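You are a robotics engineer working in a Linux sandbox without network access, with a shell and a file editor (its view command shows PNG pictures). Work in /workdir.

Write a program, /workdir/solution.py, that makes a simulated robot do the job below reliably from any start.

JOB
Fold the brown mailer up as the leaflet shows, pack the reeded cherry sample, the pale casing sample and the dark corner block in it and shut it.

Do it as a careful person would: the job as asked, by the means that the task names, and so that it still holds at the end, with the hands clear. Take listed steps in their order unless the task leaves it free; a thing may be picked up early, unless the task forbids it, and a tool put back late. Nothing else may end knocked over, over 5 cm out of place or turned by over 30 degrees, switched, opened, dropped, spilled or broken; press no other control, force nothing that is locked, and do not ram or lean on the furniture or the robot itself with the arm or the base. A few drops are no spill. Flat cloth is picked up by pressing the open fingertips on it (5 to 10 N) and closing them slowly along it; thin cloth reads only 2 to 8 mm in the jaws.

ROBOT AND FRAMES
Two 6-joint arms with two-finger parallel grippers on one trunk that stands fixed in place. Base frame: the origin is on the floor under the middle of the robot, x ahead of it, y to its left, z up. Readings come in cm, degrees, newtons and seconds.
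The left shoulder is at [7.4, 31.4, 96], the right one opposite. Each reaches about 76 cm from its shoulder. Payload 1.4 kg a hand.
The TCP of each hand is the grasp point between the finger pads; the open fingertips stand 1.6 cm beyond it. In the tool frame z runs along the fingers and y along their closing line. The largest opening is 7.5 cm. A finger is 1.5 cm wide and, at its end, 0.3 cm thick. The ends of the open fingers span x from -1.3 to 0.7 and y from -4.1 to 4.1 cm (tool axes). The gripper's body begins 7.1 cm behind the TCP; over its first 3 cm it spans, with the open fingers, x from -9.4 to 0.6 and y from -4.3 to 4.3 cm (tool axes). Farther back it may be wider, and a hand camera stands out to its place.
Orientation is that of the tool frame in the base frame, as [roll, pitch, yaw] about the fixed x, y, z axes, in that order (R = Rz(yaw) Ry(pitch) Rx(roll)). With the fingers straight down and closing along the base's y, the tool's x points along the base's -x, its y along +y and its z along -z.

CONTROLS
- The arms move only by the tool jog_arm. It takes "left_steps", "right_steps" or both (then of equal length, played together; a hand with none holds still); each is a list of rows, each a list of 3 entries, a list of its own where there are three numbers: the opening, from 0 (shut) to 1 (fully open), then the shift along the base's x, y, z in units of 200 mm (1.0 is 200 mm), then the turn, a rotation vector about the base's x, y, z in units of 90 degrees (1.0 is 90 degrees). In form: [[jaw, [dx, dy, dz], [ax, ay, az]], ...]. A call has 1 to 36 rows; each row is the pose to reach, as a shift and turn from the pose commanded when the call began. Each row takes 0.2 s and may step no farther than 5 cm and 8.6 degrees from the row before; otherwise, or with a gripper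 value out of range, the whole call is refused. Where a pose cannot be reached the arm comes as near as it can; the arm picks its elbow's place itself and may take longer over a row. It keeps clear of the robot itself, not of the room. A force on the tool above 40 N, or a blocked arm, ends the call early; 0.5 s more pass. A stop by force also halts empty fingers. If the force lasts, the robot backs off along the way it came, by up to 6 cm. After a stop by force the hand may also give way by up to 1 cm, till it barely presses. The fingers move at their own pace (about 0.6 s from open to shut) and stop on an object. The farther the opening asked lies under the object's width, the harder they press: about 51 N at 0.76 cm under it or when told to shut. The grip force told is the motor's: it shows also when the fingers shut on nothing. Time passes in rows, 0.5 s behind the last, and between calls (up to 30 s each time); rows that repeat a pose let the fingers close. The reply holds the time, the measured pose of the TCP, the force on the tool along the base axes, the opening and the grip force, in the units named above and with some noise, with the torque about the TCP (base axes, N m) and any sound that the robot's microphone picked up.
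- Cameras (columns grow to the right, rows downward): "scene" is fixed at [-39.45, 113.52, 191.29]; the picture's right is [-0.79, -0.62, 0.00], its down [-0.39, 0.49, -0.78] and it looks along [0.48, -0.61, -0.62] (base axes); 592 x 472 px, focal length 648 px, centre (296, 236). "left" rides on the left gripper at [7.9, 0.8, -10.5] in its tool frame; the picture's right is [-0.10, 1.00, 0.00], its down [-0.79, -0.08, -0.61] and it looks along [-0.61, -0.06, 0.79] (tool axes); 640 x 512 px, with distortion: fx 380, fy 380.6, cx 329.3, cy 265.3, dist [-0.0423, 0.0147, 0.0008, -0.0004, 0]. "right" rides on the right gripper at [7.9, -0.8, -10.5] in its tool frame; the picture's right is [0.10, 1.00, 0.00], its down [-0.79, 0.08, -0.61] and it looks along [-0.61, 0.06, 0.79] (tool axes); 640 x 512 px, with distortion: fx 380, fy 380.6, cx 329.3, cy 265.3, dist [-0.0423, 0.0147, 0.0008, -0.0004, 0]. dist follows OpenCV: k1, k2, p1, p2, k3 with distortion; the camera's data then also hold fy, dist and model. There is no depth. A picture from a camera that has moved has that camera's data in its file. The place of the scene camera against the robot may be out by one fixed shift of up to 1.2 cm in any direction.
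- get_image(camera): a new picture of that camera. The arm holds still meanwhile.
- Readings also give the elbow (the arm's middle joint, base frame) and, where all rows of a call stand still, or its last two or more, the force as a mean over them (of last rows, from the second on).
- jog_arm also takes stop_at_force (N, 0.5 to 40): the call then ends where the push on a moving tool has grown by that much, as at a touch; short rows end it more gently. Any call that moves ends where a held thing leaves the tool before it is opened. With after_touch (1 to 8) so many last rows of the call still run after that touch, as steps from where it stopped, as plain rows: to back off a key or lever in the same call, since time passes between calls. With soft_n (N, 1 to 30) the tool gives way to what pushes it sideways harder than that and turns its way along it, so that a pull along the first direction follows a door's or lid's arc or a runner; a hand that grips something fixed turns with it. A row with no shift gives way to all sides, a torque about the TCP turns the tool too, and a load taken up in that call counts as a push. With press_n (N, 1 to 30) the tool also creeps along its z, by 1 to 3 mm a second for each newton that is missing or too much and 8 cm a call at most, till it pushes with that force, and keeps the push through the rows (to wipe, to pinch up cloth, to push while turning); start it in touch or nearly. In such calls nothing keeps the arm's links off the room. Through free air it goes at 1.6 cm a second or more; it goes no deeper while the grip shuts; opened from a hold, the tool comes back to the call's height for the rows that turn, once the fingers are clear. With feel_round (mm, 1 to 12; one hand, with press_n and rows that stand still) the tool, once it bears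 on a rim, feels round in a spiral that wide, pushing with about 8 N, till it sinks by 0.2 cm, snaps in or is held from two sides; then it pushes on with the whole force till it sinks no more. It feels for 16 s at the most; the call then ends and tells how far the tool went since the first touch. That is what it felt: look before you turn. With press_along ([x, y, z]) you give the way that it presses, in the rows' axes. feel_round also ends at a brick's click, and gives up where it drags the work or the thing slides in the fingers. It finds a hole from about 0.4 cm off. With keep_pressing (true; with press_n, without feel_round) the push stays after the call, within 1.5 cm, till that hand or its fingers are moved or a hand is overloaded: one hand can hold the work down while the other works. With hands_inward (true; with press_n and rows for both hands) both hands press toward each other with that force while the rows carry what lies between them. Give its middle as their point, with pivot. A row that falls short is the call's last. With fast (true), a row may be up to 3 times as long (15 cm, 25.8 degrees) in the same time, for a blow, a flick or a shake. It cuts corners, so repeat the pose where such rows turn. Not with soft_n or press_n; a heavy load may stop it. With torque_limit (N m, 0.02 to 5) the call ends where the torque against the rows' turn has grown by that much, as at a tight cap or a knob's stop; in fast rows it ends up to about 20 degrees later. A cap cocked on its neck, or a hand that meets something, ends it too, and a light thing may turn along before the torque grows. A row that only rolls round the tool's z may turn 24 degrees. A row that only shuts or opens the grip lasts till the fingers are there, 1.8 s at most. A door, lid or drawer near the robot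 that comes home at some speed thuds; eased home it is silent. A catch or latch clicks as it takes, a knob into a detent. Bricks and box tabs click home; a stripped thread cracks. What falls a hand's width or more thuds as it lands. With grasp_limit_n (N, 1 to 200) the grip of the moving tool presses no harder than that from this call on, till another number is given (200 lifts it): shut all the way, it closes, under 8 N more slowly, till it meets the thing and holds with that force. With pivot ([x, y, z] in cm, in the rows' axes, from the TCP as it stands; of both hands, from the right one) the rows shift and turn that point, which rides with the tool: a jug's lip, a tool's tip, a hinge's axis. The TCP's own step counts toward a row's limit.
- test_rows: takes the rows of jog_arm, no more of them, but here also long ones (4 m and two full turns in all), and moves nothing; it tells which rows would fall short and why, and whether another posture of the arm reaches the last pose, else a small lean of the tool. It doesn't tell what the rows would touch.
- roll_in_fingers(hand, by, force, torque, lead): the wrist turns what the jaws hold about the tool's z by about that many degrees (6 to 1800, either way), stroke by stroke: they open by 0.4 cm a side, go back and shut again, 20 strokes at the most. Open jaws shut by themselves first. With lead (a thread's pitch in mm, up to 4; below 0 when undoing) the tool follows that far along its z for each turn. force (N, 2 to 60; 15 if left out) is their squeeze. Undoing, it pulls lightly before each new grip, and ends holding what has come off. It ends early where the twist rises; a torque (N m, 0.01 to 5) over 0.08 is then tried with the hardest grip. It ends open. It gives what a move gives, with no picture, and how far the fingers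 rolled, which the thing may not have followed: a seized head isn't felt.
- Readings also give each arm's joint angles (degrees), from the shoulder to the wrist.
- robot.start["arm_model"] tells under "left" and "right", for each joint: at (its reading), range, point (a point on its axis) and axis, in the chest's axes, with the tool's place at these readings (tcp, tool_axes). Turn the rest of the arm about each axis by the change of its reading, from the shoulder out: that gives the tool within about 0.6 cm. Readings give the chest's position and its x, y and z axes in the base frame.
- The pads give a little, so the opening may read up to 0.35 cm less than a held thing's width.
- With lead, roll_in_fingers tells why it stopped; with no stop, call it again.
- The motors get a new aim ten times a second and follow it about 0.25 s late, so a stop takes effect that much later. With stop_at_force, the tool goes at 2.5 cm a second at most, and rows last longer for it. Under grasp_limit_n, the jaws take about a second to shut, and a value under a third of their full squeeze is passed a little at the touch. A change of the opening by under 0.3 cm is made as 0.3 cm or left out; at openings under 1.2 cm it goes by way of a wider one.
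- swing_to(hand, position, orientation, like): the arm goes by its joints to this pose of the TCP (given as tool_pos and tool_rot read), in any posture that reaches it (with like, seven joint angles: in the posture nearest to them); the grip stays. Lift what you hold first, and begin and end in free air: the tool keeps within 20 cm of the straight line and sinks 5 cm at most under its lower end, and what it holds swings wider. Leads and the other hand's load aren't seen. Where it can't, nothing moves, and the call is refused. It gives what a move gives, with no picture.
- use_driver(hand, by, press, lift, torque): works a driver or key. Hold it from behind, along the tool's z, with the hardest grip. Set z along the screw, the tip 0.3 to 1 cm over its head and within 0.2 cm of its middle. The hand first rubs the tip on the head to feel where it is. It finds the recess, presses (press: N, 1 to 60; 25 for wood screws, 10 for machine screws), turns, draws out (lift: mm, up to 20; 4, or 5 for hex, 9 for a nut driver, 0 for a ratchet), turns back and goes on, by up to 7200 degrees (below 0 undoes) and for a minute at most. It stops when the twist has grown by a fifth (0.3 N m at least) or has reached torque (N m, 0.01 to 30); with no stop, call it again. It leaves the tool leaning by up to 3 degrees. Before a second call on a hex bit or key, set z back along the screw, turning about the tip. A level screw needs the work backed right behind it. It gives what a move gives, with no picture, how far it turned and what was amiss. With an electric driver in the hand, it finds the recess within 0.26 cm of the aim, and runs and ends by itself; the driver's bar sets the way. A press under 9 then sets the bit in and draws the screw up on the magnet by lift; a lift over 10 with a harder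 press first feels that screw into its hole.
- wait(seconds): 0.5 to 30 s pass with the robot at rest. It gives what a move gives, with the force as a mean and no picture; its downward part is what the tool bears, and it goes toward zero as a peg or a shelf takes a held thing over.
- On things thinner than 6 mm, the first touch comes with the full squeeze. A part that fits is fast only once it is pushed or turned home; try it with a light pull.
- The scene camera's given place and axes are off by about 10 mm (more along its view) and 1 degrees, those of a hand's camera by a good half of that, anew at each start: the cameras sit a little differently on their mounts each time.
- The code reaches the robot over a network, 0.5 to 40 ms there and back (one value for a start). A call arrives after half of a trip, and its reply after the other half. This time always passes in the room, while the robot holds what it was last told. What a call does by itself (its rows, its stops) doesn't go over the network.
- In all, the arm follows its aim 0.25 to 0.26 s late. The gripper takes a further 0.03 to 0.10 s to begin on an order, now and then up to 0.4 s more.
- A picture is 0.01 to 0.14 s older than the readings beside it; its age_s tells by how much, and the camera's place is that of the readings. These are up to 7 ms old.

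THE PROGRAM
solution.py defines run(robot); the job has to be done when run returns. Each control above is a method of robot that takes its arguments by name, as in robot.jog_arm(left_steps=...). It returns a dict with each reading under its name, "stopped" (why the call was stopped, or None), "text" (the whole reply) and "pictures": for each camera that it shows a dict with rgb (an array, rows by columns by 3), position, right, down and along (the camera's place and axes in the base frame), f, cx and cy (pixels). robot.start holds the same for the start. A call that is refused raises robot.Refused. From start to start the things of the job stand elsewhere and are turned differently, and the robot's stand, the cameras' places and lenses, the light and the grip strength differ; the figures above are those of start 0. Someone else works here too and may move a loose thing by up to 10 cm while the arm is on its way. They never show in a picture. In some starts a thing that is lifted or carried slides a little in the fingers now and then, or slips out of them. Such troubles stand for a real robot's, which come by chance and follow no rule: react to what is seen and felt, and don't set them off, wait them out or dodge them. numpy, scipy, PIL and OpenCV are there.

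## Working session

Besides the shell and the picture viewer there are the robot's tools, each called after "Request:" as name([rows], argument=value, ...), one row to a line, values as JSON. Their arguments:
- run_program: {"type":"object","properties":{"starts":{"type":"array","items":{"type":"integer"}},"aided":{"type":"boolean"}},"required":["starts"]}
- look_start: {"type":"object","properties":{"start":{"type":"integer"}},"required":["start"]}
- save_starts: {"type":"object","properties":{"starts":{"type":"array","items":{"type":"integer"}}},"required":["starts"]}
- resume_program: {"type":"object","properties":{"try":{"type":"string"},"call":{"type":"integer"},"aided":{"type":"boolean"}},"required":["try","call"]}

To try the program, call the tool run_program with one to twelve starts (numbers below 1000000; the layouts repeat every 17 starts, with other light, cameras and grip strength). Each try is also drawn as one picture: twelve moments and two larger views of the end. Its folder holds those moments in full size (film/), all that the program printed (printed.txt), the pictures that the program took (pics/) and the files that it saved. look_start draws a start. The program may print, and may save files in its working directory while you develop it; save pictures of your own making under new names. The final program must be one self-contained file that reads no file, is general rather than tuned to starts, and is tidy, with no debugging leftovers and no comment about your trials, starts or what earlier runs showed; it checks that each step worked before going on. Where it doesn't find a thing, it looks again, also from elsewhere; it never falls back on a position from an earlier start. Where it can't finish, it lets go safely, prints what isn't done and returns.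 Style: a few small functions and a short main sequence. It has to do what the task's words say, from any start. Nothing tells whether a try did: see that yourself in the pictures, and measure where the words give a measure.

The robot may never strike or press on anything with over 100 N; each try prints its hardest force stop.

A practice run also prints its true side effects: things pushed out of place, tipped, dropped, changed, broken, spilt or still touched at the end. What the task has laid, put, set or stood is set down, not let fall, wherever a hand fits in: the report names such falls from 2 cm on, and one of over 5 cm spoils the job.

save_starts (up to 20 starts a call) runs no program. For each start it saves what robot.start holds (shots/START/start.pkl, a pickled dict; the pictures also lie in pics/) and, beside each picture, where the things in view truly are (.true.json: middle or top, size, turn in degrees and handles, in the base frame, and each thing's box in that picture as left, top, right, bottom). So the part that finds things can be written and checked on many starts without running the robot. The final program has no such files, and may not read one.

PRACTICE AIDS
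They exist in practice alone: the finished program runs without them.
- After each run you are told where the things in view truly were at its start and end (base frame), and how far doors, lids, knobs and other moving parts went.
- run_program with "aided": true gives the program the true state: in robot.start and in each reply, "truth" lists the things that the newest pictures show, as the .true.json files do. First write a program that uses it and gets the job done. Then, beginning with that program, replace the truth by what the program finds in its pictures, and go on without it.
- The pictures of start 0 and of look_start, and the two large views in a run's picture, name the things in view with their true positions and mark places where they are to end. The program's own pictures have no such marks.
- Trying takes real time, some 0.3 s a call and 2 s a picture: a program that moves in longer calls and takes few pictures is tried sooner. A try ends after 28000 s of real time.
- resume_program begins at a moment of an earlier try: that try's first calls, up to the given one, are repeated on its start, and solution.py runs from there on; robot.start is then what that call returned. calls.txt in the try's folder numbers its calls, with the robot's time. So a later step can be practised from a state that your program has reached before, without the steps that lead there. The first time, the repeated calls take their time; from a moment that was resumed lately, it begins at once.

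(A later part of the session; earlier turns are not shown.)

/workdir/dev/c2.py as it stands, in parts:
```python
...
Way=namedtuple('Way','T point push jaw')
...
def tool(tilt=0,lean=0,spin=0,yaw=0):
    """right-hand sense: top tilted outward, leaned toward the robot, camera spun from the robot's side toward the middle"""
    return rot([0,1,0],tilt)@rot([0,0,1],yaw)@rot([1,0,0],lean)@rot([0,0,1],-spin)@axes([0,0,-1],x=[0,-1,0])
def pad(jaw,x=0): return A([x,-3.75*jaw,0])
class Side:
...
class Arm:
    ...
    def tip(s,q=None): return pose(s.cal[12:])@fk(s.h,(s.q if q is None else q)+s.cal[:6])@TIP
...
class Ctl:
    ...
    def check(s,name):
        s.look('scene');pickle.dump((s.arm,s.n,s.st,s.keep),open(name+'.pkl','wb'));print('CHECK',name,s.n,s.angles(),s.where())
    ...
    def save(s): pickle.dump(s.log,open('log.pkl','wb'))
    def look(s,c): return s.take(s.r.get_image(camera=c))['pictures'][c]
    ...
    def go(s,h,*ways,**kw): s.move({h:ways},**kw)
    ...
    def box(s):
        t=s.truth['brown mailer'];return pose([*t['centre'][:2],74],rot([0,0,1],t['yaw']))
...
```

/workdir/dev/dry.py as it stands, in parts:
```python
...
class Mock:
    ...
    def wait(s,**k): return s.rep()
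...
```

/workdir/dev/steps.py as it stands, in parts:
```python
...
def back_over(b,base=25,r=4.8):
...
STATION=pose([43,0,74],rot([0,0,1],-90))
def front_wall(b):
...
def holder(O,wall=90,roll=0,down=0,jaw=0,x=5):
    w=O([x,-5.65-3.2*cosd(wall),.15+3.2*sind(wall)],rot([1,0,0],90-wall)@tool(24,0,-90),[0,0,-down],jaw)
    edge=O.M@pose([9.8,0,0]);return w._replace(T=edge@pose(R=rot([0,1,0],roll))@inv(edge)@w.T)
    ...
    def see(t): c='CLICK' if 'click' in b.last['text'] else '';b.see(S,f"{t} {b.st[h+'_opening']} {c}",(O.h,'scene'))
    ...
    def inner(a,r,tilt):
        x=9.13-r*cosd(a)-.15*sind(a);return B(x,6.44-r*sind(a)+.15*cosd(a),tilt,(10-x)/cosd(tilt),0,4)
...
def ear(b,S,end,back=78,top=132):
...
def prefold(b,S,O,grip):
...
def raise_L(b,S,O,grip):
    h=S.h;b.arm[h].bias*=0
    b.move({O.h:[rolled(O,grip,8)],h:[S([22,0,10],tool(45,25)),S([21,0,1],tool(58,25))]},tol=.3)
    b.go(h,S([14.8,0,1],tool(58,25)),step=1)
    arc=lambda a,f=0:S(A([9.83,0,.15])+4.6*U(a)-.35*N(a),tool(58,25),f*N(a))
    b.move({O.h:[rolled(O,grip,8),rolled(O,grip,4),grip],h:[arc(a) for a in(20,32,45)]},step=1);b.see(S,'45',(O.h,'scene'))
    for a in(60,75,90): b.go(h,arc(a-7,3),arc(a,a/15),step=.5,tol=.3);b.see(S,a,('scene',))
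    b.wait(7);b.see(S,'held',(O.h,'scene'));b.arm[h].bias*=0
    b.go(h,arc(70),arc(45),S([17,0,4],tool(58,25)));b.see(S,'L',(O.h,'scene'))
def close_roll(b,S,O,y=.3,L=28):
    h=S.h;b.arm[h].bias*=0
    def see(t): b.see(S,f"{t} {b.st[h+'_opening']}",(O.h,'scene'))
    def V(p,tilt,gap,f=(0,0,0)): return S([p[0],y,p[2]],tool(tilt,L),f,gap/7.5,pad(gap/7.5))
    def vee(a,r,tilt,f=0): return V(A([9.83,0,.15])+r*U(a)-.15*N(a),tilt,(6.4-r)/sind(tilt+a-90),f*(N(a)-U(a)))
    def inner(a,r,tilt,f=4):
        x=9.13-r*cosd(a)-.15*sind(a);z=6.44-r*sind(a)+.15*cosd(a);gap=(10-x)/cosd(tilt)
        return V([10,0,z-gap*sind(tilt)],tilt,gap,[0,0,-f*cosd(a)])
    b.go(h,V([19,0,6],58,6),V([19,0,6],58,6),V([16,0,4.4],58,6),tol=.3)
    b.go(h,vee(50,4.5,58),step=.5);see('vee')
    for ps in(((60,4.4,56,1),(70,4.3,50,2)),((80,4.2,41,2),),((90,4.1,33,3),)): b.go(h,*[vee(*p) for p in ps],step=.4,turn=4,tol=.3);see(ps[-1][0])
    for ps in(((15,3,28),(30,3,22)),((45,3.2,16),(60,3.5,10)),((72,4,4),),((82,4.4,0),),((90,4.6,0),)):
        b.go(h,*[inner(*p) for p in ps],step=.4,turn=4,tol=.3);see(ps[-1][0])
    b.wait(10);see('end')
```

Request:
resume_program(try="033_start16", call=17, aided=true)

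```text
start 16: the program ran to its end; ended at 164 s after 61 calls; force stops 0; side effects: none; picture: runs/067_start16/film.png
truly, at the start (base frame, cm): brown mailer middle [41.6, -4.5, 74.1], turned -86.0 degrees; reeded cherry sample middle [33.2, 26.8, 74.9], turned 104.0 degrees; brown mailer inside top [42.0, -4.5, 74.3], turned -86.0 degrees; pale casing sample middle [57.8, 17.8, 74.9], turned -105.0 degrees; dark corner block middle [48.6, -40.5, 74.9], turned -137.0 degrees; brown mailer right front ear middle [33.8, -17.1, 74.1], turned to -0.0 degrees (shut 90.0, open 0.0); brown mailer right outer wall middle [42.5, -17.5, 74.1], turned to -0.0 degrees (shut 90.0, open 0.0); brown mailer right wall top middle [42.8, -20.9, 74.1], turned to 0.0 degrees (shut 90.0, open 0.0); brown mailer right inner wall middle [43.1, -24.4, 74.1], turned to 0.0 degrees (shut 90.0, open 0.0); brown mailer front wall middle [32.8, -5.2, 74.1], turned to 0.0 degrees (shut 90.0, open 0.0); brown mailer right back ear middle [51.1, -15.8, 74.1], turned to 0.0 degrees (shut 90.0, open 0.0); brown mailer left front ear middle [32.0, 6.8, 74.1], turned to -0.0 degrees (shut 90.0, open 0.0); brown mailer left inner wall middle [40.1, 15.4, 74.1], turned to 0.0 degrees (shut 90.0, open 0.0); brown mailer left wall top middle [40.3, 11.9, 74.1], turned to 0.0 degrees (shut 90.0, open 0.0); brown mailer left outer wall middle [40.6, 8.5, 74.1], turned to -0.0 degrees (shut 90.0, open 0.0); brown mailer back wall middle [50.4, -3.8, 74.1], turned to -0.0 degrees (shut 90.0, open 0.0)
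truly, at the end (base frame, cm): brown mailer middle [41.7, 1.8, 79.7], turned 0.0 degrees; reeded cherry sample middle [33.2, 26.9, 74.9], turned 104.0 degrees; brown mailer inside top [41.7, 2.0, 79.4], turned 0.0 degrees; pale casing sample middle [57.6, 20.7, 74.9], turned -109.0 degrees; dark corner block middle [48.6, -40.5, 74.9], turned -137.0 degrees; brown mailer tuck flap middle [41.7, 23.2, 75.7], turned to 0.8 degrees (shut 90.0, open 0.0); brown mailer front wall middle [41.7, -0.5, 88.2], turned to 0.7 degrees (shut 90.0, open 0.0); brown mailer left front ear middle [29.7, -0.5, 88.1], turned to 0.1 degrees (shut 90.0, open 0.0); brown mailer lid middle [41.7, 15.0, 75.1], turned to 0.3 degrees (shut 90.0, open 0.0); brown mailer left lid wing middle [30.7, 15.0, 75.1], turned to 0.1 degrees (shut 90.0, open 0.0); brown mailer right front ear middle [53.7, -0.5, 88.1], turned to 0.1 degrees (shut 90.0, open 0.0); brown mailer right lid wing middle [52.7, 15.0, 75.1], turned to 0.2 degrees (shut 90.0, open 0.0); brown mailer left outer wall middle [28.7, 1.8, 79.7], turned to 0.7 degrees (shut 90.0, open 0.0); brown mailer left wall top middle [25.2, 1.8, 79.7], turned to -0.0 degrees (shut 90.0, open 0.0); brown mailer left inner wall middle [21.8, 1.9, 79.7], turned to -0.0 degrees (shut 90.0, open 0.0); brown mailer right outer wall middle [54.7, 1.8, 79.7], turned to 0.8 degrees (shut 90.0, open 0.0)
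truly, parts that move: brown mailer right front ear turns from 90 (shut) to 0 (open) degrees: -0 at the start, -0 to 0.1 on the way, 0.1 at the end; brown mailer right outer wall turns from 90 (shut) to 0 (open) degrees: -0 at the start, -0 to 0.9 on the way, 0.8 at the end; brown mailer right wall top turns from 90 (shut) to 0 (open) degrees: 0 at the start, 0 to 0 on the way, 0 at the end; brown mailer right inner wall turns from 90 (shut) to 0 (open) degrees: 0 at the start, 0 to 0 on the way, 0 at the end; brown mailer front wall turns from 90 (shut) to 0 (open) degrees: 0 at the start, -1.6 to 4.9 on the way, 0.7 at the end; brown mailer right back ear turns from 90 (shut) to 0 (open) degrees: 0 at the start, -61.2 to 0.2 on the way, -0.3 at the end; brown mailer left front ear turns from 90 (shut) to 0 (open) degrees: -0 at the start, -0 to 0.1 on the way, 0.1 at the end; brown mailer left inner wall turns from 90 (shut) to 0 (open) degrees: 0 at the start, 0 to 0 on the way, -0 at the end
under 1
#34 fork r [ 9.9 -2.6  2. ] e [ 0.4 -0.5 -0.6] F [ 0 -5  0] bw=9 fw=3 box[41.4, -9.6, 75.1] y-1 t10
#36 pinch r [ 3.2 -4.2  5.5] e [ 0.2 -0.2 -0.3] F [ 0 -1  2] bw=31 fw=4 box[41.5, -8.7, 77.1] y-1 t31
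#41 low r [-6.5 -1.9  2.4] e [ 0.1  0.1 -0.2] F [0 1 3] bw=65 box[41.8, -2.8, 76.5] y0 t24
CHECK low 42 bw=65 box[41.8, -2.8, 76.5] y0 t24
#48 100 l [12.9 -3.9  4.8] e [-0.4 -0.4  0.1] F [ 1  1 -2] bw=110 box[41.5, -2.7, 76.6] y0 t24
#48  r [-2.7 -4.2  4.6] e [-0.2 -0.2  0.1] F [ 1  0 -2] bw=110 box[41.5, -2.7, 76.6] y0 t24
#52 130 l [10.6 -3.9  4.7] e [-0.2 -0.4 -0.1] F [ 3  1 -2] bw=136 lbe=-5 rbe=-5 box[41.4, -2.5, 76.6] y1 t25
#52  r [-2.8 -4.3  4.6] e [-0.3 -0.3  0.1] F [2 1 1] bw=136 lbe=-5 rbe=-5 box[41.4, -2.5, 76.6] y1 t25
#56 145 l [10.4 -3.8  3.4] e [ 0.9 -0.3 -1. ] F [9 0 2] bw=139 lbe=-8 rbe=-8 box[41.8, -3.0, 76.6] y0 t25
#56  r [-2.4 -3.9  4.8] e [0.  0.1 0.3] F [ 6 -2 -3] bw=139 lbe=-8 rbe=-8 box[41.8, -3.0, 76.6] y0 t25
#60 156 l [ 9.7 -3.8  3.1] e [ 0.9 -0.3 -0.9] F [15 -1 10] bw=146 lbe=-26 low=4 rbe=-26 box[41.9, -3.2, 76.6] y0 t25
#60  r [-2.3 -3.9  4.7] e [0.1 0.1 0.2] F [11 -2  2] bw=146 lbe=-26 low=4 rbe=-26 box[41.9, -3.2, 76.6] y0 t25
#64 160 l [ 9.3 -3.7  2.8] e [ 0.7 -0.2 -0.9] F [16 -2  7] bw=152 lbe=-49 low=5 rbe=-49 box[41.9, -3.3, 76.5] y0 t25
#64  r [-2.2 -3.9  4.5] e [0.2 0.1 0. ] F [13 -2  2] bw=152 lbe=-49 low=5 rbe=-49 box[41.9, -3.3, 76.5] y0 t25
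#68 held l [ 9.1 -3.7  2.8] e [ 0.6 -0.2 -0.9] F [14 -1  5] bw=156 lbe=-61 low=3 box[41.9, -3.3, 76.5] y0 t25
#70 let go r [-2.4 -4.   4.4] e [ 0.  -0.  -0.1] F [ 1 -1 -1] bw=103 lbe=-32 rbe=-31 box[41.7, -2.9, 76.5] y0 t24
#77 free r [22.1 -5.1 25.4] e [ 0.1 -1.1 -0.6] F [-1 -4 -2] bw=79 box[41.7, 1.8, 79.7] y0 t75
CHECK ell 78 bw=79 box[41.7, 1.8, 79.7] y0 t75
```

```bash
cd /workdir
cat > solution.py <<'E'
import sys; sys.path.insert(0,'/workdir/dev')
from steps import *
def run(robot):
    b=Ctl(robot,resume='067_start16/ell');h='right'
    try:
        front_wall(b);b.check('o2')
        S=Side(h,b.box());O=Side('left',STATION);grip=holder(O,90,0,4)
        ear(b,S,1,86,138);b.check('bear')
        prefold(b,S,O,grip)
        S=Side(h,b.box());ear(b,S,-1,top=135);b.check('ears')
        S=Side(h,b.box());raise_L(b,S,O,grip);b.check('L')
    except Trouble as e: print('TROUBLE',e)
    b.save()
E
python dev/dry.py 067_start16/ell 2>&1 | tail -12
```

```text
0.0
  near left 0.41 [ 61.  61.  37.  84. 125.  54.]
dry done
```

Request:
resume_program(try="067_start16", call=78, aided=true)

```text
start 16: the program ran to its end; ended at 285 s after 85 calls; force stops 0; side effects: sample box front is still touched; picture: runs/068_start16/film.png
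truly, at the start (base frame, cm): brown mailer middle [41.6, -4.5, 74.1], turned -86.0 degrees; reeded cherry sample middle [33.2, 26.8, 74.9], turned 104.0 degrees; brown mailer inside top [42.0, -4.5, 74.3], turned -86.0 degrees; pale casing sample middle [57.8, 17.8, 74.9], turned -105.0 degrees; dark corner block middle [48.6, -40.5, 74.9], turned -137.0 degrees; brown mailer right front ear middle [33.8, -17.1, 74.1], turned to -0.0 degrees (shut 90.0, open 0.0); brown mailer right outer wall middle [42.5, -17.5, 74.1], turned to -0.0 degrees (shut 90.0, open 0.0); brown mailer right wall top middle [42.8, -20.9, 74.1], turned to 0.0 degrees (shut 90.0, open 0.0); brown mailer right inner wall middle [43.1, -24.4, 74.1], turned to 0.0 degrees (shut 90.0, open 0.0); brown mailer front wall middle [32.8, -5.2, 74.1], turned to 0.0 degrees (shut 90.0, open 0.0); brown mailer right back ear middle [51.1, -15.8, 74.1], turned to 0.0 degrees (shut 90.0, open 0.0); brown mailer left front ear middle [32.0, 6.8, 74.1], turned to -0.0 degrees (shut 90.0, open 0.0); brown mailer left inner wall middle [40.1, 15.4, 74.1], turned to 0.0 degrees (shut 90.0, open 0.0); brown mailer left wall top middle [40.3, 11.9, 74.1], turned to 0.0 degrees (shut 90.0, open 0.0); brown mailer left outer wall middle [40.6, 8.5, 74.1], turned to -0.0 degrees (shut 90.0, open 0.0); brown mailer back wall middle [50.4, -3.8, 74.1], turned to -0.0 degrees (shut 90.0, open 0.0)
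truly, at the end (base frame, cm): brown mailer middle [43.3, -0.2, 74.2], turned -89.0 degrees; brown mailer inside top [43.7, -0.2, 74.3], turned -89.0 degrees; dark corner block middle [48.6, -40.5, 74.9], turned -137.0 degrees; brown mailer right wall top middle [43.6, -13.9, 79.3], turned to 77.4 degrees (shut 90.0, open 0.0); brown mailer left front ear middle [37.4, 11.6, 77.2], turned to -0.1 degrees (shut 90.0, open 0.0); brown mailer front wall middle [37.7, -0.3, 77.3], turned to 89.4 degrees (shut 90.0, open 0.0); brown mailer right outer wall middle [43.6, -12.1, 76.6], turned to 50.3 degrees (shut 90.0, open 0.0); brown mailer right inner wall middle [43.6, -11.7, 82.0], turned to 1.2 degrees (shut 90.0, open 0.0); brown mailer right front ear middle [40.3, -10.0, 77.2], turned to 86.1 degrees (shut 90.0, open 0.0); brown mailer right back ear middle [47.3, -10.0, 77.6], turned to 82.1 degrees (shut 90.0, open 0.0); brown mailer left outer wall middle [43.1, 12.8, 74.2], turned to 0.8 degrees (shut 90.0, open 0.0); brown mailer right lid wing middle [51.4, -11.1, 85.8], turned to 0.2 degrees (shut 90.0, open 0.0); brown mailer back wall middle [49.6, -0.1, 77.3], turned to 79.4 degrees (shut 90.0, open 0.0); brown mailer left back ear middle [49.8, 11.8, 77.0], turned to -11.0 degrees (shut 90.0, open 0.0); brown mailer left lid wing middle [50.9, 10.9, 85.8], turned to 0.1 degrees (shut 90.0, open 0.0); brown mailer lid middle [51.1, -0.1, 85.8], turned to 0.2 degrees (shut 90.0, open 0.0)
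truly, parts that move: brown mailer right front ear turns from 90 (shut) to 0 (open) degrees: -0 at the start, -0 to 142.7 on the way, 86.1 at the end; brown mailer right outer wall turns from 90 (shut) to 0 (open) degrees: -0 at the start, -0 to 89.1 on the way, 50.3 at the end; brown mailer right wall top turns from 90 (shut) to 0 (open) degrees: 0 at the start, 0 to 140 on the way, 77.4 at the end; brown mailer right inner wall turns from 90 (shut) to 0 (open) degrees: 0 at the start, 0 to 14.1 on the way, 1.2 at the end; brown mailer front wall turns from 90 (shut) to 0 (open) degrees: 0 at the start, -1.6 to 90.4 on the way, 89.4 at the end; brown mailer right back ear turns from 90 (shut) to 0 (open) degrees: 0 at the start, -61.3 to 138.6 on the way, 82.1 at the end; brown mailer left front ear turns from 90 (shut) to 0 (open) degrees: -0 at the start, -0.1 to 0.1 on the way, -0.1 at the end; brown mailer left inner wall turns from 90 (shut) to 0 (open) degrees: 0 at the start, 0 to 0 on the way, -0 at the end
#80 pinch l [ 3.4 -5.  14.3] e [ 0.2  0.  -0.2] F [0 1 0] bw=80 fw=3 box[41.7, 1.4, 79.7] y-1 t77
0.2
  near left 0.41 [ 61.  61.  37.  84. 125.  54.]
#81 down l [-5.3 -5.1  3.3] e [ 0.4 -0.1 -0.1] F [ 3 -3  1] bw=78 fw=88 lbe=-11 box[41.8, -3.2, 74.2] y-2 t0
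#84 turned l [ 5.  -5.5  3.1] e [ 0.   0.1 -0.2] F [ 0 -2  1] bw=79 fw=89 lbe=-11 rbe=-11 box[43.2, -0.5, 74.2] y-89 t0
CHECK o2 85 bw=79 fw=89 lbe=-11 rbe=-11 box[43.2, -0.5, 74.2] y-89 t0
#100 held r [6.8 2.9 2. ] e [-0.   0.3  0.2] F [ 1 -1 -1] bw=78 fw=90 rbe=139 box[42.6, -0.2, 74.1] y-90 t0
#104 ear r [12.3  2.3 10.1] e [-0.1 -0.  -0.2] F [-1  0 -3] bw=78 fw=90 lbe=-11 rbe=82 box[42.6, -0.2, 74.2] y-90 t0
CHECK bear 105 bw=78 fw=90 lbe=-11 rbe=82 box[42.6, -0.2, 74.1] y-90 t0
#113 50 r [19.6 -0.   2.9] e [ 0.4 -0.  -0.5] F [ 2  2 -3] bw=78 fw=90 lbe=-11 rbe=82 riw=14 row=3 rwt=24 box[43.0, -0.2, 74.2] y-89 t1
#120 held r [12.3  0.3  2.5] e [ 0.   0.3 -0. ] F [ 0 -1  0] bw=78 fw=90 lbe=-11 rbe=84 riw=8 rwt=140 box[43.0, -0.1, 74.1] y-89 t0
#124 strip r [21.9 -0.2 10. ] e [-0.1 -0.2 -0. ] F [ 0  0 -2] bw=78 fw=90 lbe=-11 rbe=82 rwt=83 box[43.0, -0.1, 74.1] y-89 t0
#132 held r [ 6.9 -2.6  2.9] e [-0.1 -0.2 -0.1] F [ 2 -1  3] bw=79 fw=90 lbe=-11 rbe=82 rfe=143 riw=2 rwt=93 box[43.3, -0.1, 74.1] y-88 t0
#136 ear r [12.4 -1.7 10. ] e [-0.  -0.1 -0. ] F [-1  2 -2] bw=79 fw=90 rbe=82 rfe=85 rwt=83 box[43.3, -0.1, 74.1] y-88 t0
CHECK ears 137 bw=79 fw=90 rbe=82 rfe=85 rwt=83 box[43.3, -0.1, 74.1] y-88 t0
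#143 45 r [13.6 -0.3  2.4] e [ 0.2 -0.3 -0.8] F [ 1  1 -4] bw=79 fw=90 lbe=-11 rbe=82 rfe=85 row=37 rwt=82 box[43.3, -0.4, 74.3] y-89 t1
#148 60 r [12.2 -0.1  4.1] e [-0.3 -0.1  0.1] F [1 1 0] bw=79 fw=90 rbe=83 rfe=88 row=64 rwt=82 box[43.3, -0.4, 74.3] y-89 t1
#154 75 r [11.2 -0.2  4.6] e [-0.2 -0.2  0.1] F [0 0 0] bw=79 fw=90 rbe=87 rfe=89 row=79 rwt=82 box[43.3, -0.4, 74.2] y-89 t1
#156 90 r [10.3 -0.1  4.6] e [ 0.1 -0.1 -0.2] F [ 3  2 -3] bw=79 fw=89 rbe=96 rfe=89 row=88 rwt=81 box[43.3, -0.3, 74.2] y-89 t0
#159 held r [10.2 -0.3  4.5] e [ 0.  -0.3 -0.2] F [ 3  0 -2] bw=79 fw=89 rbe=98 rfe=90 row=89 rwt=77 box[43.3, -0.2, 74.2] y-89 t0
#162 L r [16.9 -0.   3.8] e [-0.1 -0.  -0.2] F [-3 -1 -3] bw=79 fw=89 lbe=-11 rbe=82 rfe=86 row=50 rwt=77 box[43.3, -0.2, 74.2] y-89 t0
CHECK L 163 bw=79 fw=89 lbe=-11 rbe=82 rfe=86 row=50 rwt=77 box[43.3, -0.2, 74.2] y-89 t0
```

```bash
cd /workdir
cat >> dev/steps.py <<'E'
def nudge(b,S):
    h=S.h;b.arm[h].bias*=0;R=tool(55,5)
    b.go(h,S([19,6,14],R),S([18,13,14],R),S([10.5,12,12.5],R),S([10.5,8,12.5],R))
    b.go(h,S([10.5,4.8,12.5],R,[0,-1.5,0]),step=.6,tol=.3);b.see(S,'nudge',('scene',));b.arm[h].bias*=0
    b.go(h,S([10.5,7,12.5],R),step=.4);b.go(h,S([10.5,10,12.5],R),S([19,10,14],R));b.wait(2);b.see(S,'nudged',('scene',))
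E
cat > solution.py <<'E'
import sys; sys.path.insert(0,'/workdir/dev')
from steps import *
def run(robot):
    b=Ctl(robot,resume='068_start16/ears');h='right'
    try:
        b.look('scene');S=Side(h,b.box());O=Side('left',STATION);grip=holder(O,90,0,4)
        nudge(b,S);raise_L(b,S,O,grip);b.check('L')
        S=Side(h,b.box());close_roll(b,S,O);b.check('roll')
    except Trouble as e: print('TROUBLE',e)
    b.save()
E
python dev/dry.py 068_start16/ears 2>&1 | tail -12
```

```text
dry done
```

Request:
resume_program(try="068_start16", call=137, aided=true)

```text
start 16: the program ran to its end; ended at 342 s after 86 calls; force stops 0; side effects: sample box front is still touched; sample box right side is still touched; sample box right inner is still touched; picture: runs/069_start16/film.png
truly, at the start (base frame, cm): brown mailer middle [41.6, -4.5, 74.1], turned -86.0 degrees; reeded cherry sample middle [33.2, 26.8, 74.9], turned 104.0 degrees; brown mailer inside top [42.0, -4.5, 74.3], turned -86.0 degrees; pale casing sample middle [57.8, 17.8, 74.9], turned -105.0 degrees; dark corner block middle [48.6, -40.5, 74.9], turned -137.0 degrees; brown mailer right front ear middle [33.8, -17.1, 74.1], turned to -0.0 degrees (shut 90.0, open 0.0); brown mailer right outer wall middle [42.5, -17.5, 74.1], turned to -0.0 degrees (shut 90.0, open 0.0); brown mailer right wall top middle [42.8, -20.9, 74.1], turned to 0.0 degrees (shut 90.0, open 0.0); brown mailer right inner wall middle [43.1, -24.4, 74.1], turned to 0.0 degrees (shut 90.0, open 0.0); brown mailer front wall middle [32.8, -5.2, 74.1], turned to 0.0 degrees (shut 90.0, open 0.0); brown mailer right back ear middle [51.1, -15.8, 74.1], turned to 0.0 degrees (shut 90.0, open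 0.0); brown mailer left front ear middle [32.0, 6.8, 74.1], turned to -0.0 degrees (shut 90.0, open 0.0); brown mailer left inner wall middle [40.1, 15.4, 74.1], turned to 0.0 degrees (shut 90.0, open 0.0); brown mailer left wall top middle [40.3, 11.9, 74.1], turned to 0.0 degrees (shut 90.0, open 0.0); brown mailer left outer wall middle [40.6, 8.5, 74.1], turned to -0.0 degrees (shut 90.0, open 0.0); brown mailer back wall middle [50.4, -3.8, 74.1], turned to -0.0 degrees (shut 90.0, open 0.0)
truly, at the end (base frame, cm): brown mailer middle [43.4, -0.3, 74.1], turned -89.0 degrees; reeded cherry sample middle [33.2, 26.9, 74.9], turned 104.0 degrees; brown mailer inside top [43.8, -0.3, 74.3], turned -89.0 degrees; pale casing sample middle [57.6, 20.7, 74.9], turned -109.0 degrees; dark corner block middle [48.6, -40.5, 74.9], turned -137.0 degrees; brown mailer right inner wall middle [43.6, -8.7, 77.5], turned to 87.3 degrees (shut 90.0, open 0.0); brown mailer right outer wall middle [43.6, -10.1, 77.3], turned to 90.4 degrees (shut 90.0, open 0.0); brown mailer right wall top middle [43.6, -9.7, 80.5], turned to 79.7 degrees (shut 90.0, open 0.0); brown mailer right front ear middle [40.4, -9.8, 77.2], turned to 90.0 degrees (shut 90.0, open 0.0); brown mailer right back ear middle [46.9, -9.7, 77.3], turned to 90.0 degrees (shut 90.0, open 0.0); brown mailer left front ear middle [37.4, 11.6, 77.2], turned to -0.0 degrees (shut 90.0, open 0.0); brown mailer front wall middle [37.7, -0.4, 77.3], turned to 89.6 degrees (shut 90.0, open 0.0); brown mailer right lid wing middle [49.8, -11.1, 86.0], turned to 1.4 degrees (shut 90.0, open 0.0); brown mailer left outer wall middle [43.0, 12.7, 74.2], turned to 0.7 degrees (shut 90.0, open 0.0); brown mailer back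 wall middle [49.2, -0.1, 77.3], turned to 86.7 degrees (shut 90.0, open 0.0); brown mailer lid middle [49.6, -0.1, 85.9], turned to 1.1 degrees (shut 90.0, open 0.0)
truly, parts that move: brown mailer right front ear turns from 90 (shut) to 0 (open) degrees: -0 at the start, -0 to 142.7 on the way, 90 at the end; brown mailer right outer wall turns from 90 (shut) to 0 (open) degrees: -0 at the start, -0 to 90.4 on the way, 90.4 at the end; brown mailer right wall top turns from 90 (shut) to 0 (open) degrees: 0 at the start, 0 to 140 on the way, 79.7 at the end; brown mailer right inner wall turns from 90 (shut) to 0 (open) degrees: 0 at the start, 0 to 87.3 on the way, 87.3 at the end; brown mailer front wall turns from 90 (shut) to 0 (open) degrees: 0 at the start, 0 to 90.4 on the way, 89.6 at the end; brown mailer right back ear turns from 90 (shut) to 0 (open) degrees: 0 at the start, -11 to 138.6 on the way, 90 at the end; brown mailer left front ear turns from 90 (shut) to 0 (open) degrees: -0 at the start, -0.1 to 0.1 on the way, -0 at the end; brown mailer left inner wall turns from 90 (shut) to 0 (open) degrees: 0 at the start, 0 to 0.9 on the way, 0.9 at the end
.1 -0.   0. ] F [-2 -6  0] bw=92 fw=90 rbe=82 rfe=85 rwt=83 box[43.1, -0.2, 74.1] y-89 t0
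#151 45 r [13.6 -0.2  2.4] e [ 0.3 -0.2 -0.7] F [ 0  2 -4] bw=89 fw=90 lbe=-11 rbe=84 rfe=85 row=37 rwt=82 box[43.3, -0.6, 74.3] y-89 t1
#155 60 r [12.2 -0.   4.1] e [-0.3 -0.   0.1] F [0 2 0] bw=87 fw=90 lbe=-11 rbe=87 rfe=88 row=65 rwt=82 box[43.3, -0.5, 74.3] y-89 t1
#161 75 r [11.2 -0.   4.6] e [-0.2 -0.   0.1] F [1 0 1] bw=87 fw=90 lbe=-11 rbe=88 rfe=89 row=80 rwt=82 box[43.3, -0.4, 74.2] y-89 t1
#163 90 r [10.2 -0.2  4.5] e [ 0.  -0.2 -0.2] F [ 2  0 -3] bw=87 fw=90 lbe=-11 rbe=90 rfe=90 row=90 rwt=82 box[43.3, -0.3, 74.2] y-89 t0
#166 held r [10.2 -0.2  4.5] e [-0.  -0.2 -0.2] F [ 2  1 -1] bw=87 fw=90 lbe=-11 rbe=90 rfe=90 row=90 rwt=82 box[43.3, -0.3, 74.2] y-89 t0
#169 L r [17.   0.   3.9] e [-0.   0.  -0.1] F [-1  0 -4] bw=87 fw=90 lbe=-11 rbe=84 rfe=86 row=51 rwt=82 box[43.3, -0.3, 74.2] y-89 t0
CHECK L 170 bw=87 fw=90 lbe=-11 rbe=84 rfe=86 row=51 rwt=82 box[43.3, -0.3, 74.2] y-89 t0
#174 vee 5.98 r [12.9  0.1  3.4] e [ 0.1 -0.2 -0.1] F [2 1 3] bw=87 fw=90 lbe=-11 rbe=85 rfe=87 row=55 rwt=85 box[43.3, -0.3, 74.1] y-89 t0
#180 70 4.35 r [11.4  0.1  4.1] e [-0.1 -0.2 -0. ] F [-1  1 -3] bw=87 fw=90 lbe=-11 rbe=87 rfe=88 riw=2 row=73 rwt=88 box[43.3, -0.3, 74.1] y-89 t0
#183 80 4.35 r [10.8  0.1  4.2] e [ 0.1 -0.2 -0.1] F [ 1 -1 -2] bw=87 fw=90 lbe=-11 rbe=88 rfe=88 riw=2 row=77 rwt=94 box[43.3, -0.3, 74.1] y-89 t0
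#190 90 4.08 r [10.   0.   3.9] e [ 0.  -0.3 -0.4] F [ 2 -4  2] bw=87 fw=90 rbe=89 rfe=90 riw=2 row=89 rwt=98 box[43.3, -0.3, 74.1] y-89 t0
#193 30 3.81 r [10.1  0.3  3.6] e [ 0.1 -0.   0. ] F [ 2 -3  4] bw=87 fw=90 rbe=89 rfe=89 riw=19 row=88 rwt=99 box[43.3, -0.3, 74.1] y-89 t0
#198 60 2.75 r [10.   0.6  3.1] e [-0.   0.3  0.1] F [ 1 -3  3] bw=87 fw=90 rbe=89 rfe=89 riw=51 row=89 rwt=98 box[43.3, -0.3, 74.1] y-89 t0
#205 72 2.11 r [9.9 0.6 2.7] e [-0.1  0.3  0.2] F [ 1 -1  8] bw=87 fw=90 rbe=89 rfe=90 riw=62 row=89 rwt=98 box[43.3, -0.3, 74.1] y-89 t0
#212 82 2.01 r [9.6 0.6 2.7] e [-0.4  0.3  0.6] F [ 4 -4 16] bw=87 fw=90 rbe=90 rfe=90 riw=68 row=90 rwt=94 box[43.3, -0.3, 74.1] y-89 t0
#219 90 1.84 r [9.6 0.7 2.5] e [-0.4  0.4  0.7] F [ 4 -8 25] bw=87 fw=90 rbe=90 rfe=90 riw=78 row=90 rwt=86 box[43.3, -0.3, 74.1] y-89 t0
#222 end 1.67 r [9.6 0.8 2.5] e [-0.4  0.5  0.7] F [ 3 -8 24] bw=87 fw=90 rbe=90 rfe=90 riw=87 row=90 rwt=80 box[43.4, -0.3, 74.1] y-89 t0
CHECK roll 223 bw=87 fw=90 rbe=90 rfe=90 riw=87 row=90 rwt=80 box[43.4, -0.3, 74.1] y-89 t0
```

```bash
cd /workdir
cat > solution.py <<'E'
import sys; sys.path.insert(0,'/workdir/dev')
from steps import *
def run(robot):
    b=Ctl(robot,resume='069_start16/roll');h='right'
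    try:
        b.look('scene');S=Side(h,b.box());O=Side('left',STATION);b.arm[h].bias*=0
        def see(t): b.see(S,f"{t} {b.st[h+'_opening']} {b.st[h+'_grip_force']}",(O.h,'scene'))
        V=lambda gap,z=2.5:S([10,.5,z],tool(0,28),(0,0,0),gap/7.5,pad(gap/7.5))
        b.go(h,V(1.6),V(1.6));see('relax')
        b.go(h,V(1.2),V(1.2),V(1.2),V(1.2));see(1.2)
        b.go(h,V(.7),V(.7),V(.7),V(.7));see(.7)
        b.go(h,V(0),V(0),V(0),V(0));see(0);b.wait(4);see(0)
        b.go(h,V(2.5),V(2.5),V(2.5),V(2.5));see('open');b.check('locked')
    except Trouble as e: print('TROUBLE',e)
    b.save()
E
```

```text
(no output)
```

Request:
resume_program(try="069_start16", call=223, aided=true)

```text
start 16: the program ran to its end; ended at 354 s after 20 calls; force stops 0; side effects: sample box front is still touched; sample box right side is still touched; picture: runs/070_start16/film.png
truly, at the start (base frame, cm): brown mailer middle [41.6, -4.5, 74.1], turned -86.0 degrees; reeded cherry sample middle [33.2, 26.8, 74.9], turned 104.0 degrees; brown mailer inside top [42.0, -4.5, 74.3], turned -86.0 degrees; pale casing sample middle [57.8, 17.8, 74.9], turned -105.0 degrees; dark corner block middle [48.6, -40.5, 74.9], turned -137.0 degrees; brown mailer right front ear middle [33.8, -17.1, 74.1], turned to -0.0 degrees (shut 90.0, open 0.0); brown mailer right outer wall middle [42.5, -17.5, 74.1], turned to -0.0 degrees (shut 90.0, open 0.0); brown mailer right wall top middle [42.8, -20.9, 74.1], turned to 0.0 degrees (shut 90.0, open 0.0); brown mailer right inner wall middle [43.1, -24.4, 74.1], turned to 0.0 degrees (shut 90.0, open 0.0); brown mailer front wall middle [32.8, -5.2, 74.1], turned to 0.0 degrees (shut 90.0, open 0.0); brown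 mailer right back ear middle [51.1, -15.8, 74.1], turned to 0.0 degrees (shut 90.0, open 0.0); brown mailer left front ear middle [32.0, 6.8, 74.1], turned to -0.0 degrees (shut 90.0, open 0.0); brown mailer left inner wall middle [40.1, 15.4, 74.1], turned to 0.0 degrees (shut 90.0, open 0.0); brown mailer left wall top middle [40.3, 11.9, 74.1], turned to 0.0 degrees (shut 90.0, open 0.0); brown mailer left outer wall middle [40.6, 8.5, 74.1], turned to -0.0 degrees (shut 90.0, open 0.0); brown mailer back wall middle [50.4, -3.8, 74.1], turned to -0.0 degrees (shut 90.0, open 0.0)
truly, at the end (base frame, cm): brown mailer middle [43.5, -0.4, 74.1], turned -89.0 degrees; reeded cherry sample middle [33.2, 26.9, 74.9], turned 104.0 degrees; brown mailer inside top [43.9, -0.4, 74.3], turned -89.0 degrees; pale casing sample middle [57.6, 20.7, 74.9], turned -109.0 degrees; dark corner block middle [48.6, -40.5, 74.9], turned -137.0 degrees; brown mailer right inner wall middle [43.7, -9.5, 77.4], turned to 96.7 degrees (shut 90.0, open 0.0); brown mailer right outer wall middle [43.7, -10.2, 77.3], turned to 89.6 degrees (shut 90.0, open 0.0); brown mailer right wall top middle [43.7, -9.9, 80.5], turned to 82.6 degrees (shut 90.0, open 0.0); brown mailer right front ear middle [40.5, -10.0, 77.2], turned to 89.5 degrees (shut 90.0, open 0.0); brown mailer right back ear middle [47.0, -9.8, 77.3], turned to 89.5 degrees (shut 90.0, open 0.0); brown mailer left front ear middle [37.6, 11.5, 77.2], turned to -0.0 degrees (shut 90.0, open 0.0); brown mailer front wall middle [37.8, -0.5, 77.3], turned to 89.1 degrees (shut 90.0, open 0.0); brown mailer left outer wall middle [43.3, 12.6, 74.2], turned to 0.7 degrees (shut 90.0, open 0.0); brown mailer right lid wing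 middle [49.7, -11.3, 86.0], turned to 1.3 degrees (shut 90.0, open 0.0); brown mailer back wall middle [49.3, -0.3, 77.3], turned to 87.8 degrees (shut 90.0, open 0.0); brown mailer left back ear middle [49.5, 11.7, 77.1], turned to -11.2 degrees (shut 90.0, open 0.0)
truly, parts that move: brown mailer right front ear turns from 90 (shut) to 0 (open) degrees: -0 at the start, -0 to 90 on the way, 89.5 at the end; brown mailer right outer wall turns from 90 (shut) to 0 (open) degrees: -0 at the start, -0 to 90.4 on the way, 89.6 at the end; brown mailer right wall top turns from 90 (shut) to 0 (open) degrees: 0 at the start, 0 to 98.8 on the way, 82.6 at the end; brown mailer right inner wall turns from 90 (shut) to 0 (open) degrees: 0 at the start, 0 to 107.1 on the way, 96.7 at the end; brown mailer front wall turns from 90 (shut) to 0 (open) degrees: 0 at the start, 0 to 90 on the way, 89.1 at the end; brown mailer right back ear turns from 90 (shut) to 0 (open) degrees: 0 at the start, 0 to 90 on the way, 89.5 at the end; brown mailer left front ear turns from 90 (shut) to 0 (open) degrees: -0 at the start, -0.1 to -0 on the way, -0 at the end; brown mailer left inner wall turns from 90 (shut) to 0 (open) degrees: 0 at the start, 0 to 0.9 on the way, 0.9 at the end
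#227 relax 1.77 11.9 r [9.8 0.8 2.8] e [-0.2  0.3  0.3] F [ 3 -4  3] bw=87 fw=90 rbe=90 rfe=90 riw=86 row=89 rwt=82 box[43.4, -0.3, 74.1] y-89 t0
#230 1.2 1.39 17.2 r [9.8 0.9 2.8] e [-0.2  0.4  0.4] F [0 0 6] bw=87 fw=90 rbe=90 rfe=90 riw=99 row=90 rwt=72 box[43.4, -0.3, 74.1] y-89 t0
#233 0.7 0.92 14.7 r [9.9 1.  2.8] e [-0.1  0.5  0.3] F [-1  0  4] bw=86 fw=89 rbe=90 rfe=90 riw=107 row=90 rwt=73 box[43.5, -0.4, 74.2] y-89 t0
#236 0 0.85 57.9 r [9.6 1.  2.9] e [-0.4  0.5  0.4] F [-4  4  1] bw=86 fw=89 rbe=90 rfe=90 riw=107 row=90 rwt=73 box[43.5, -0.4, 74.2] y-89 t0
#239 0 0.85 58.5 r [9.7 1.  2.9] e [-0.3  0.5  0.4] F [-4  4  1] bw=86 fw=89 rbe=90 rfe=90 riw=107 row=90 rwt=73 box[43.5, -0.4, 74.2] y-89 t0
  SOUND 240 heard: click, click
#242 open 2.45 0.5 r [10.   0.4  2.3] e [-0.  -0.1 -0.2] F [ 3 -2  0] bw=88 fw=89 rbe=90 rfe=90 riw=97 row=90 rwt=83 box[43.5, -0.4, 74.1] y-89 t0
CHECK locked 243 bw=88 fw=89 rbe=90 rfe=90 riw=97 row=90 rwt=83 box[43.5, -0.4, 74.1] y-89 t0
```

```bash
cd /workdir
python - <<'E'
s=open('dev/steps.py').read()
a=s.index("    for ps in(((60,4.4,56,1)")
s=s[:a]+'''    b.go(h,vee(60,4.4,56,1),vee(70,4.3,50,2),vee(80,4.2,41,2),vee(90,4.1,33,3),step=.4,turn=4,tol=.3,tries=2);see(90)
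    b.go(h,inner(15,3,28),inner(30,3,22),inner(45,3.2,16),inner(60,3.5,10),step=.4,turn=4,tol=.3,tries=2);see(60)
    b.go(h,*[V([10,0,2.8],t,g) for t,g in((4,2.2),(0,1.7),(0,1.2),(0,.7),(0,0),(0,0),(0,0))],step=.4,turn=4);see('shut')
    b.go(h,*[V([10.3,0,2.8],0,2)]*4);see('open')
'''+s[s.index("def nudge"):]+'''
def on_roll(S,down=4,jaw=0,z=2.8): return S([9.5,.3,z],tool(0,28),[0,0,-down],jaw)
'''
open('dev/steps.py','w').write(s)
E
cat > solution.py <<'E'
import sys; sys.path.insert(0,'/workdir/dev')
from steps import *
def run(robot):
    b=Ctl(robot,resume='070_start16/locked');h='left'
    try:
        b.look('scene');box=b.box();S=Side(h,box);O=Side('right',box);b.arm['right'].bias*=0
        b.go('right',on_roll(O,0,.3),on_roll(O,0,.1),on_roll(O,0),on_roll(O,0),on_roll(O));grip=on_roll(O)
        b.go(h,*[holder(S,jaw=.5)]*3,S([10,-5.65,13],tool(24,0,-90),jaw=.5),S([18,-2,16],tool(35,15),jaw=0));b.see(S,'swap')
        S=Side(h,b.box());ear(b,S,1,88,138)
        prefold(b,S,O,grip)
        S=Side(h,b.box());ear(b,S,-1,top=135);b.check('ears')
        S=Side(h,b.box());raise_L(b,S,O,grip)
        S=Side(h,b.box());close_roll(b,S,O);b.check('roll')
    except Trouble as e: print('TROUBLE',e)
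    b.save()
E
sed -i "s/    for a in(60,75,90): b.go(h,arc(a-7,3),arc(a,a\/15),step=.5,tol=.3);b.see(S,a,('scene',))/    b.go(h,*[arc(a,a\/15) for a in(55,65,75,83,90)],step=.5,tol=.3)/" dev/steps.py
python dev/dry.py 070_start16/locked 2>&1 | tail -12
```

```text
dry done
```

Request:
resume_program(try="070_start16", call=243, aided=true)

```text
start 16: the program ran to its end; ended at 471 s after 87 calls; force stops 0; side effects: sample box right side is still touched; sample box right inner is still touched; sample box left side is still touched; sample box left inner is still touched; picture: runs/071_start16/film.png
truly, at the start (base frame, cm): brown mailer middle [41.6, -4.5, 74.1], turned -86.0 degrees; reeded cherry sample middle [33.2, 26.8, 74.9], turned 104.0 degrees; brown mailer inside top [42.0, -4.5, 74.3], turned -86.0 degrees; pale casing sample middle [57.8, 17.8, 74.9], turned -105.0 degrees; dark corner block middle [48.6, -40.5, 74.9], turned -137.0 degrees; brown mailer right front ear middle [33.8, -17.1, 74.1], turned to -0.0 degrees (shut 90.0, open 0.0); brown mailer right outer wall middle [42.5, -17.5, 74.1], turned to -0.0 degrees (shut 90.0, open 0.0); brown mailer right wall top middle [42.8, -20.9, 74.1], turned to 0.0 degrees (shut 90.0, open 0.0); brown mailer right inner wall middle [43.1, -24.4, 74.1], turned to 0.0 degrees (shut 90.0, open 0.0); brown mailer front wall middle [32.8, -5.2, 74.1], turned to 0.0 degrees (shut 90.0, open 0.0); brown mailer right back ear middle [51.1, -15.8, 74.1], turned to 0.0 degrees (shut 90.0, open 0.0); brown mailer left front ear middle [32.0, 6.8, 74.1], turned to -0.0 degrees (shut 90.0, open 0.0); brown mailer left inner wall middle [40.1, 15.4, 74.1], turned to 0.0 degrees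 (shut 90.0, open 0.0); brown mailer left wall top middle [40.3, 11.9, 74.1], turned to 0.0 degrees (shut 90.0, open 0.0); brown mailer left outer wall middle [40.6, 8.5, 74.1], turned to -0.0 degrees (shut 90.0, open 0.0); brown mailer back wall middle [50.4, -3.8, 74.1], turned to -0.0 degrees (shut 90.0, open 0.0)
truly, at the end (base frame, cm): brown mailer middle [43.2, -1.3, 74.2], turned -90.0 degrees; reeded cherry sample middle [33.2, 26.9, 74.9], turned 104.0 degrees; brown mailer inside top [43.6, -1.3, 74.3], turned -90.0 degrees; pale casing sample middle [57.6, 20.7, 74.9], turned -109.0 degrees; dark corner block middle [48.6, -40.5, 74.9], turned -137.0 degrees; brown mailer right inner wall middle [43.3, -10.5, 77.5], turned to 96.5 degrees (shut 90.0, open 0.0); brown mailer right outer wall middle [43.3, -11.1, 77.4], turned to 90.3 degrees (shut 90.0, open 0.0); brown mailer left wall top middle [43.1, 8.3, 80.4], turned to 98.1 degrees (shut 90.0, open 0.0); brown mailer left inner wall middle [43.1, 6.9, 77.5], turned to 62.8 degrees (shut 90.0, open 0.0); brown mailer left outer wall middle [43.1, 8.6, 77.4], turned to 89.1 degrees (shut 90.0, open 0.0); brown mailer right wall top middle [43.3, -10.7, 80.5], turned to 84.0 degrees (shut 90.0, open 0.0); brown mailer right front ear middle [40.1, -10.8, 77.3], turned to 89.8 degrees (shut 90.0, open 0.0); brown mailer left front ear middle [39.9, 8.2, 77.3], turned to 89.5 degrees (shut 90.0, open 0.0); brown mailer right back ear middle [46.5, -10.8, 77.3], turned to 89.8 degrees (shut 90.0, open 0.0); brown mailer left back ear middle [46.4, 8.2, 77.3], turned to 89.4 degrees (shut 90.0, open 0.0); brown mailer left lid wing middle [49.2, 9.8, 86.0], turned to 0.1 degrees (shut 90.0, open 0.0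)
truly, parts that move: brown mailer right front ear turns from 90 (shut) to 0 (open) degrees: -0 at the start, -0 to 90 on the way, 89.8 at the end; brown mailer right outer wall turns from 90 (shut) to 0 (open) degrees: -0 at the start, -0 to 90.4 on the way, 90.3 at the end; brown mailer right wall top turns from 90 (shut) to 0 (open) degrees: 0 at the start, 0 to 84.3 on the way, 84 at the end; brown mailer right inner wall turns from 90 (shut) to 0 (open) degrees: 0 at the start, 0 to 107.1 on the way, 96.5 at the end; brown mailer front wall turns from 90 (shut) to 0 (open) degrees: 0 at the start, 0 to 89.7 on the way, 89.4 at the end; brown mailer right back ear turns from 90 (shut) to 0 (open) degrees: 0 at the start, 0 to 90 on the way, 89.8 at the end; brown mailer left front ear turns from 90 (shut) to 0 (open) degrees: -0 at the start, -0 to 140.9 on the way, 89.5 at the end; brown mailer left inner wall turns from 90 (shut) to 0 (open) degrees: 0 at the start, 0 to 62.8 on the way, 62.8 at the end
7.  2.8 1.8] e [0.1 0.3 0.1] F [ 0  0 -3] bw=88 lbe=135 rbe=90 rfe=90 riw=97 row=90 rwt=83 box[43.1, -0.7, 74.1] y-88 t0
#263 ear l [12.5  2.  10.2] e [0.1 0.  0. ] F [-1 -3 -2] bw=88 fw=90 lbe=79 rbe=90 rfe=90 riw=97 row=90 rwt=83 box[43.1, -0.7, 74.2] y-88 t0
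#269 50 l [19.8 -0.   2.9] e [ 0.5 -0.  -0.5] F [ 3  3 -5] bw=88 fw=90 liw=14 low=3 lwt=22 rbe=90 rfe=90 riw=97 row=90 rwt=84 box[42.9, -0.6, 74.5] y-89 t2
#275 held l [12.3 -0.1  2.6] e [ 0.  -0.1  0.1] F [1 0 0] lbe=80 liw=8 lwt=136 rbe=90 rfe=90 riw=97 row=90 rwt=84 box[42.9, -1.1, 74.2] y-89 t1
#279 strip l [21.9 -0.1  9.9] e [-0.1 -0.1 -0.1] F [ 0 -1 -3] bw=88 fw=90 lwt=81 rbe=90 rfe=90 riw=97 row=90 rwt=84 box[42.9, -1.1, 74.2] y-89 t1
#289 held l [ 7.1 -2.5  2.9] e [ 0.  -0.1 -0.1] F [ 3 -2  2] fw=89 lbe=79 lfe=141 liw=2 lwt=93 rbe=90 rfe=90 riw=97 row=90 rwt=84 box[43.1, -1.1, 74.2] y-89 t0
#293 ear l [12.5 -1.6 10. ] e [ 0. -0.  0.] F [ 0  0 -2] bw=88 fw=89 lbe=79 lfe=84 rbe=90 rfe=90 riw=97 row=90 rwt=84 box[43.1, -1.1, 74.2] y-89 t0
CHECK ears 294 fw=89 lbe=79 lfe=84 rbe=90 rfe=90 riw=97 row=90 rwt=84 box[43.1, -1.1, 74.2] y-89 t0
#300 45 l [14.1 -0.2  2.2] e [ 0.8 -0.2 -1. ] F [ 1  2 -6] lbe=80 lfe=83 low=31 lwt=80 rbe=90 rfe=90 riw=96 row=90 rwt=84 box[42.9, -0.3, 74.8] y-89 t3
#308 held l [10.  -0.2  4.6] e [-0.2 -0.2 -0.1] F [1 1 2] lbe=89 lfe=89 low=89 lwt=80 rbe=90 rfe=90 riw=96 row=90 rwt=84 box[43.0, -1.4, 74.2] y-89 t1
#311 L l [16.9 -0.   4. ] e [-0.1 -0.  -0. ] F [-2  0 -2] lbe=84 lfe=86 low=50 lwt=80 rbe=90 rfe=90 riw=96 row=90 rwt=84 box[43.0, -1.4, 74.2] y-89 t1
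#315 vee 6.05 l [13.   0.3  3.4] e [ 0.2  0.  -0.1] F [ 3 -2  1] lbe=85 lfe=86 low=54 lwt=85 rbe=90 rfe=90 riw=96 row=90 rwt=84 box[43.0, -1.3, 74.2] y-89 t1
#320 90 4.08 l [10.1 -0.2  4. ] e [ 0.1 -0.4 -0.3] F [ 2 -1  0] lbe=90 lfe=90 liw=2 low=90 lwt=97 rbe=90 rfe=90 riw=96 row=90 rwt=84 box[43.0, -1.4, 74.2] y-89 t1
#323 60 2.72 l [10.   0.1  3.2] e [ 0.  -0.2  0.2] F [ 2 -1  2] lbe=90 lfe=90 liw=48 low=90 lwt=100 rbe=90 rfe=90 riw=96 row=90 rwt=84 box[43.0, -1.3, 74.2] y-89 t1
#326 shut 1.87 l [9.2 0.5 3.4] e [-0.8  0.2  0.6] F [-1  1  1] lbe=90 lfe=90 liw=62 low=89 lwt=98 rbe=90 rfe=90 riw=96 row=90 rwt=84 box[43.1, -1.4, 74.2] y-90 t1
#329 open 2.04 l [10.1  0.7  3.3] e [-0.2  0.4  0.5] F [ 2 -2  3] lbe=89 lfe=90 liw=63 low=89 lwt=98 rbe=90 rfe=90 riw=96 row=90 rwt=84 box[43.2, -1.3, 74.2] y-90 t0
CHECK roll 330 lbe=89 lfe=90 liw=63 low=89 lwt=98 rbe=90 rfe=90 riw=96 row=90 rwt=84 box[43.2, -1.3, 74.2] y-90 t0
```

```bash
cd /workdir
python - <<'E'
s=open('dev/steps.py').read()
a=s.index("    b.go(h,vee(60,4.4,56,1)");e=s.index("def nudge")
s=s[:a]+'''    b.go(h,vee(60,4.4,50,1),vee(70,4.3,42,2),vee(80,4.1,33,2),vee(90,3.95,24,3),step=.4,turn=4,tol=.3,tries=2);see(90)
    b.go(h,inner(15,4.7,12,2),inner(30,4.9,4,2),inner(45,5,0,2),inner(60,5.3,0,2),step=.4,turn=4,tol=.3,tries=2);see(60)
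    b.go(h,*[V([10,0,1.6],0,g) for g in(3.2,2.8,2.4,2,1.6,1.2,.7,0,0,0)],step=.4,turn=4);see('shut')
    b.wait(3);see('shut')
    b.go(h,*[V([10.3,0,1.6],0,2)]*4);see('open')
'''+s[e:]
open('dev/steps.py','w').write(s)
E
cat > solution.py <<'E'
import sys; sys.path.insert(0,'/workdir/dev')
from steps import *
def run(robot):
    b=Ctl(robot,resume='071_start16/ears');h='left'
    try:
        b.look('scene');box=b.box();S=Side(h,box);O=Side('right',box);a=b.arm['right'];grip=Way(a.tip(a.goal),np.zeros(3),a.push,0)
        raise_L(b,S,O,grip)
        S=Side(h,b.box());close_roll(b,S,O);b.check('roll')
    except Trouble as e: print('TROUBLE',e)
    b.save()
E
python dev/dry.py 071_start16/ears 2>&1 | tail -12
```

```text
dry done
```

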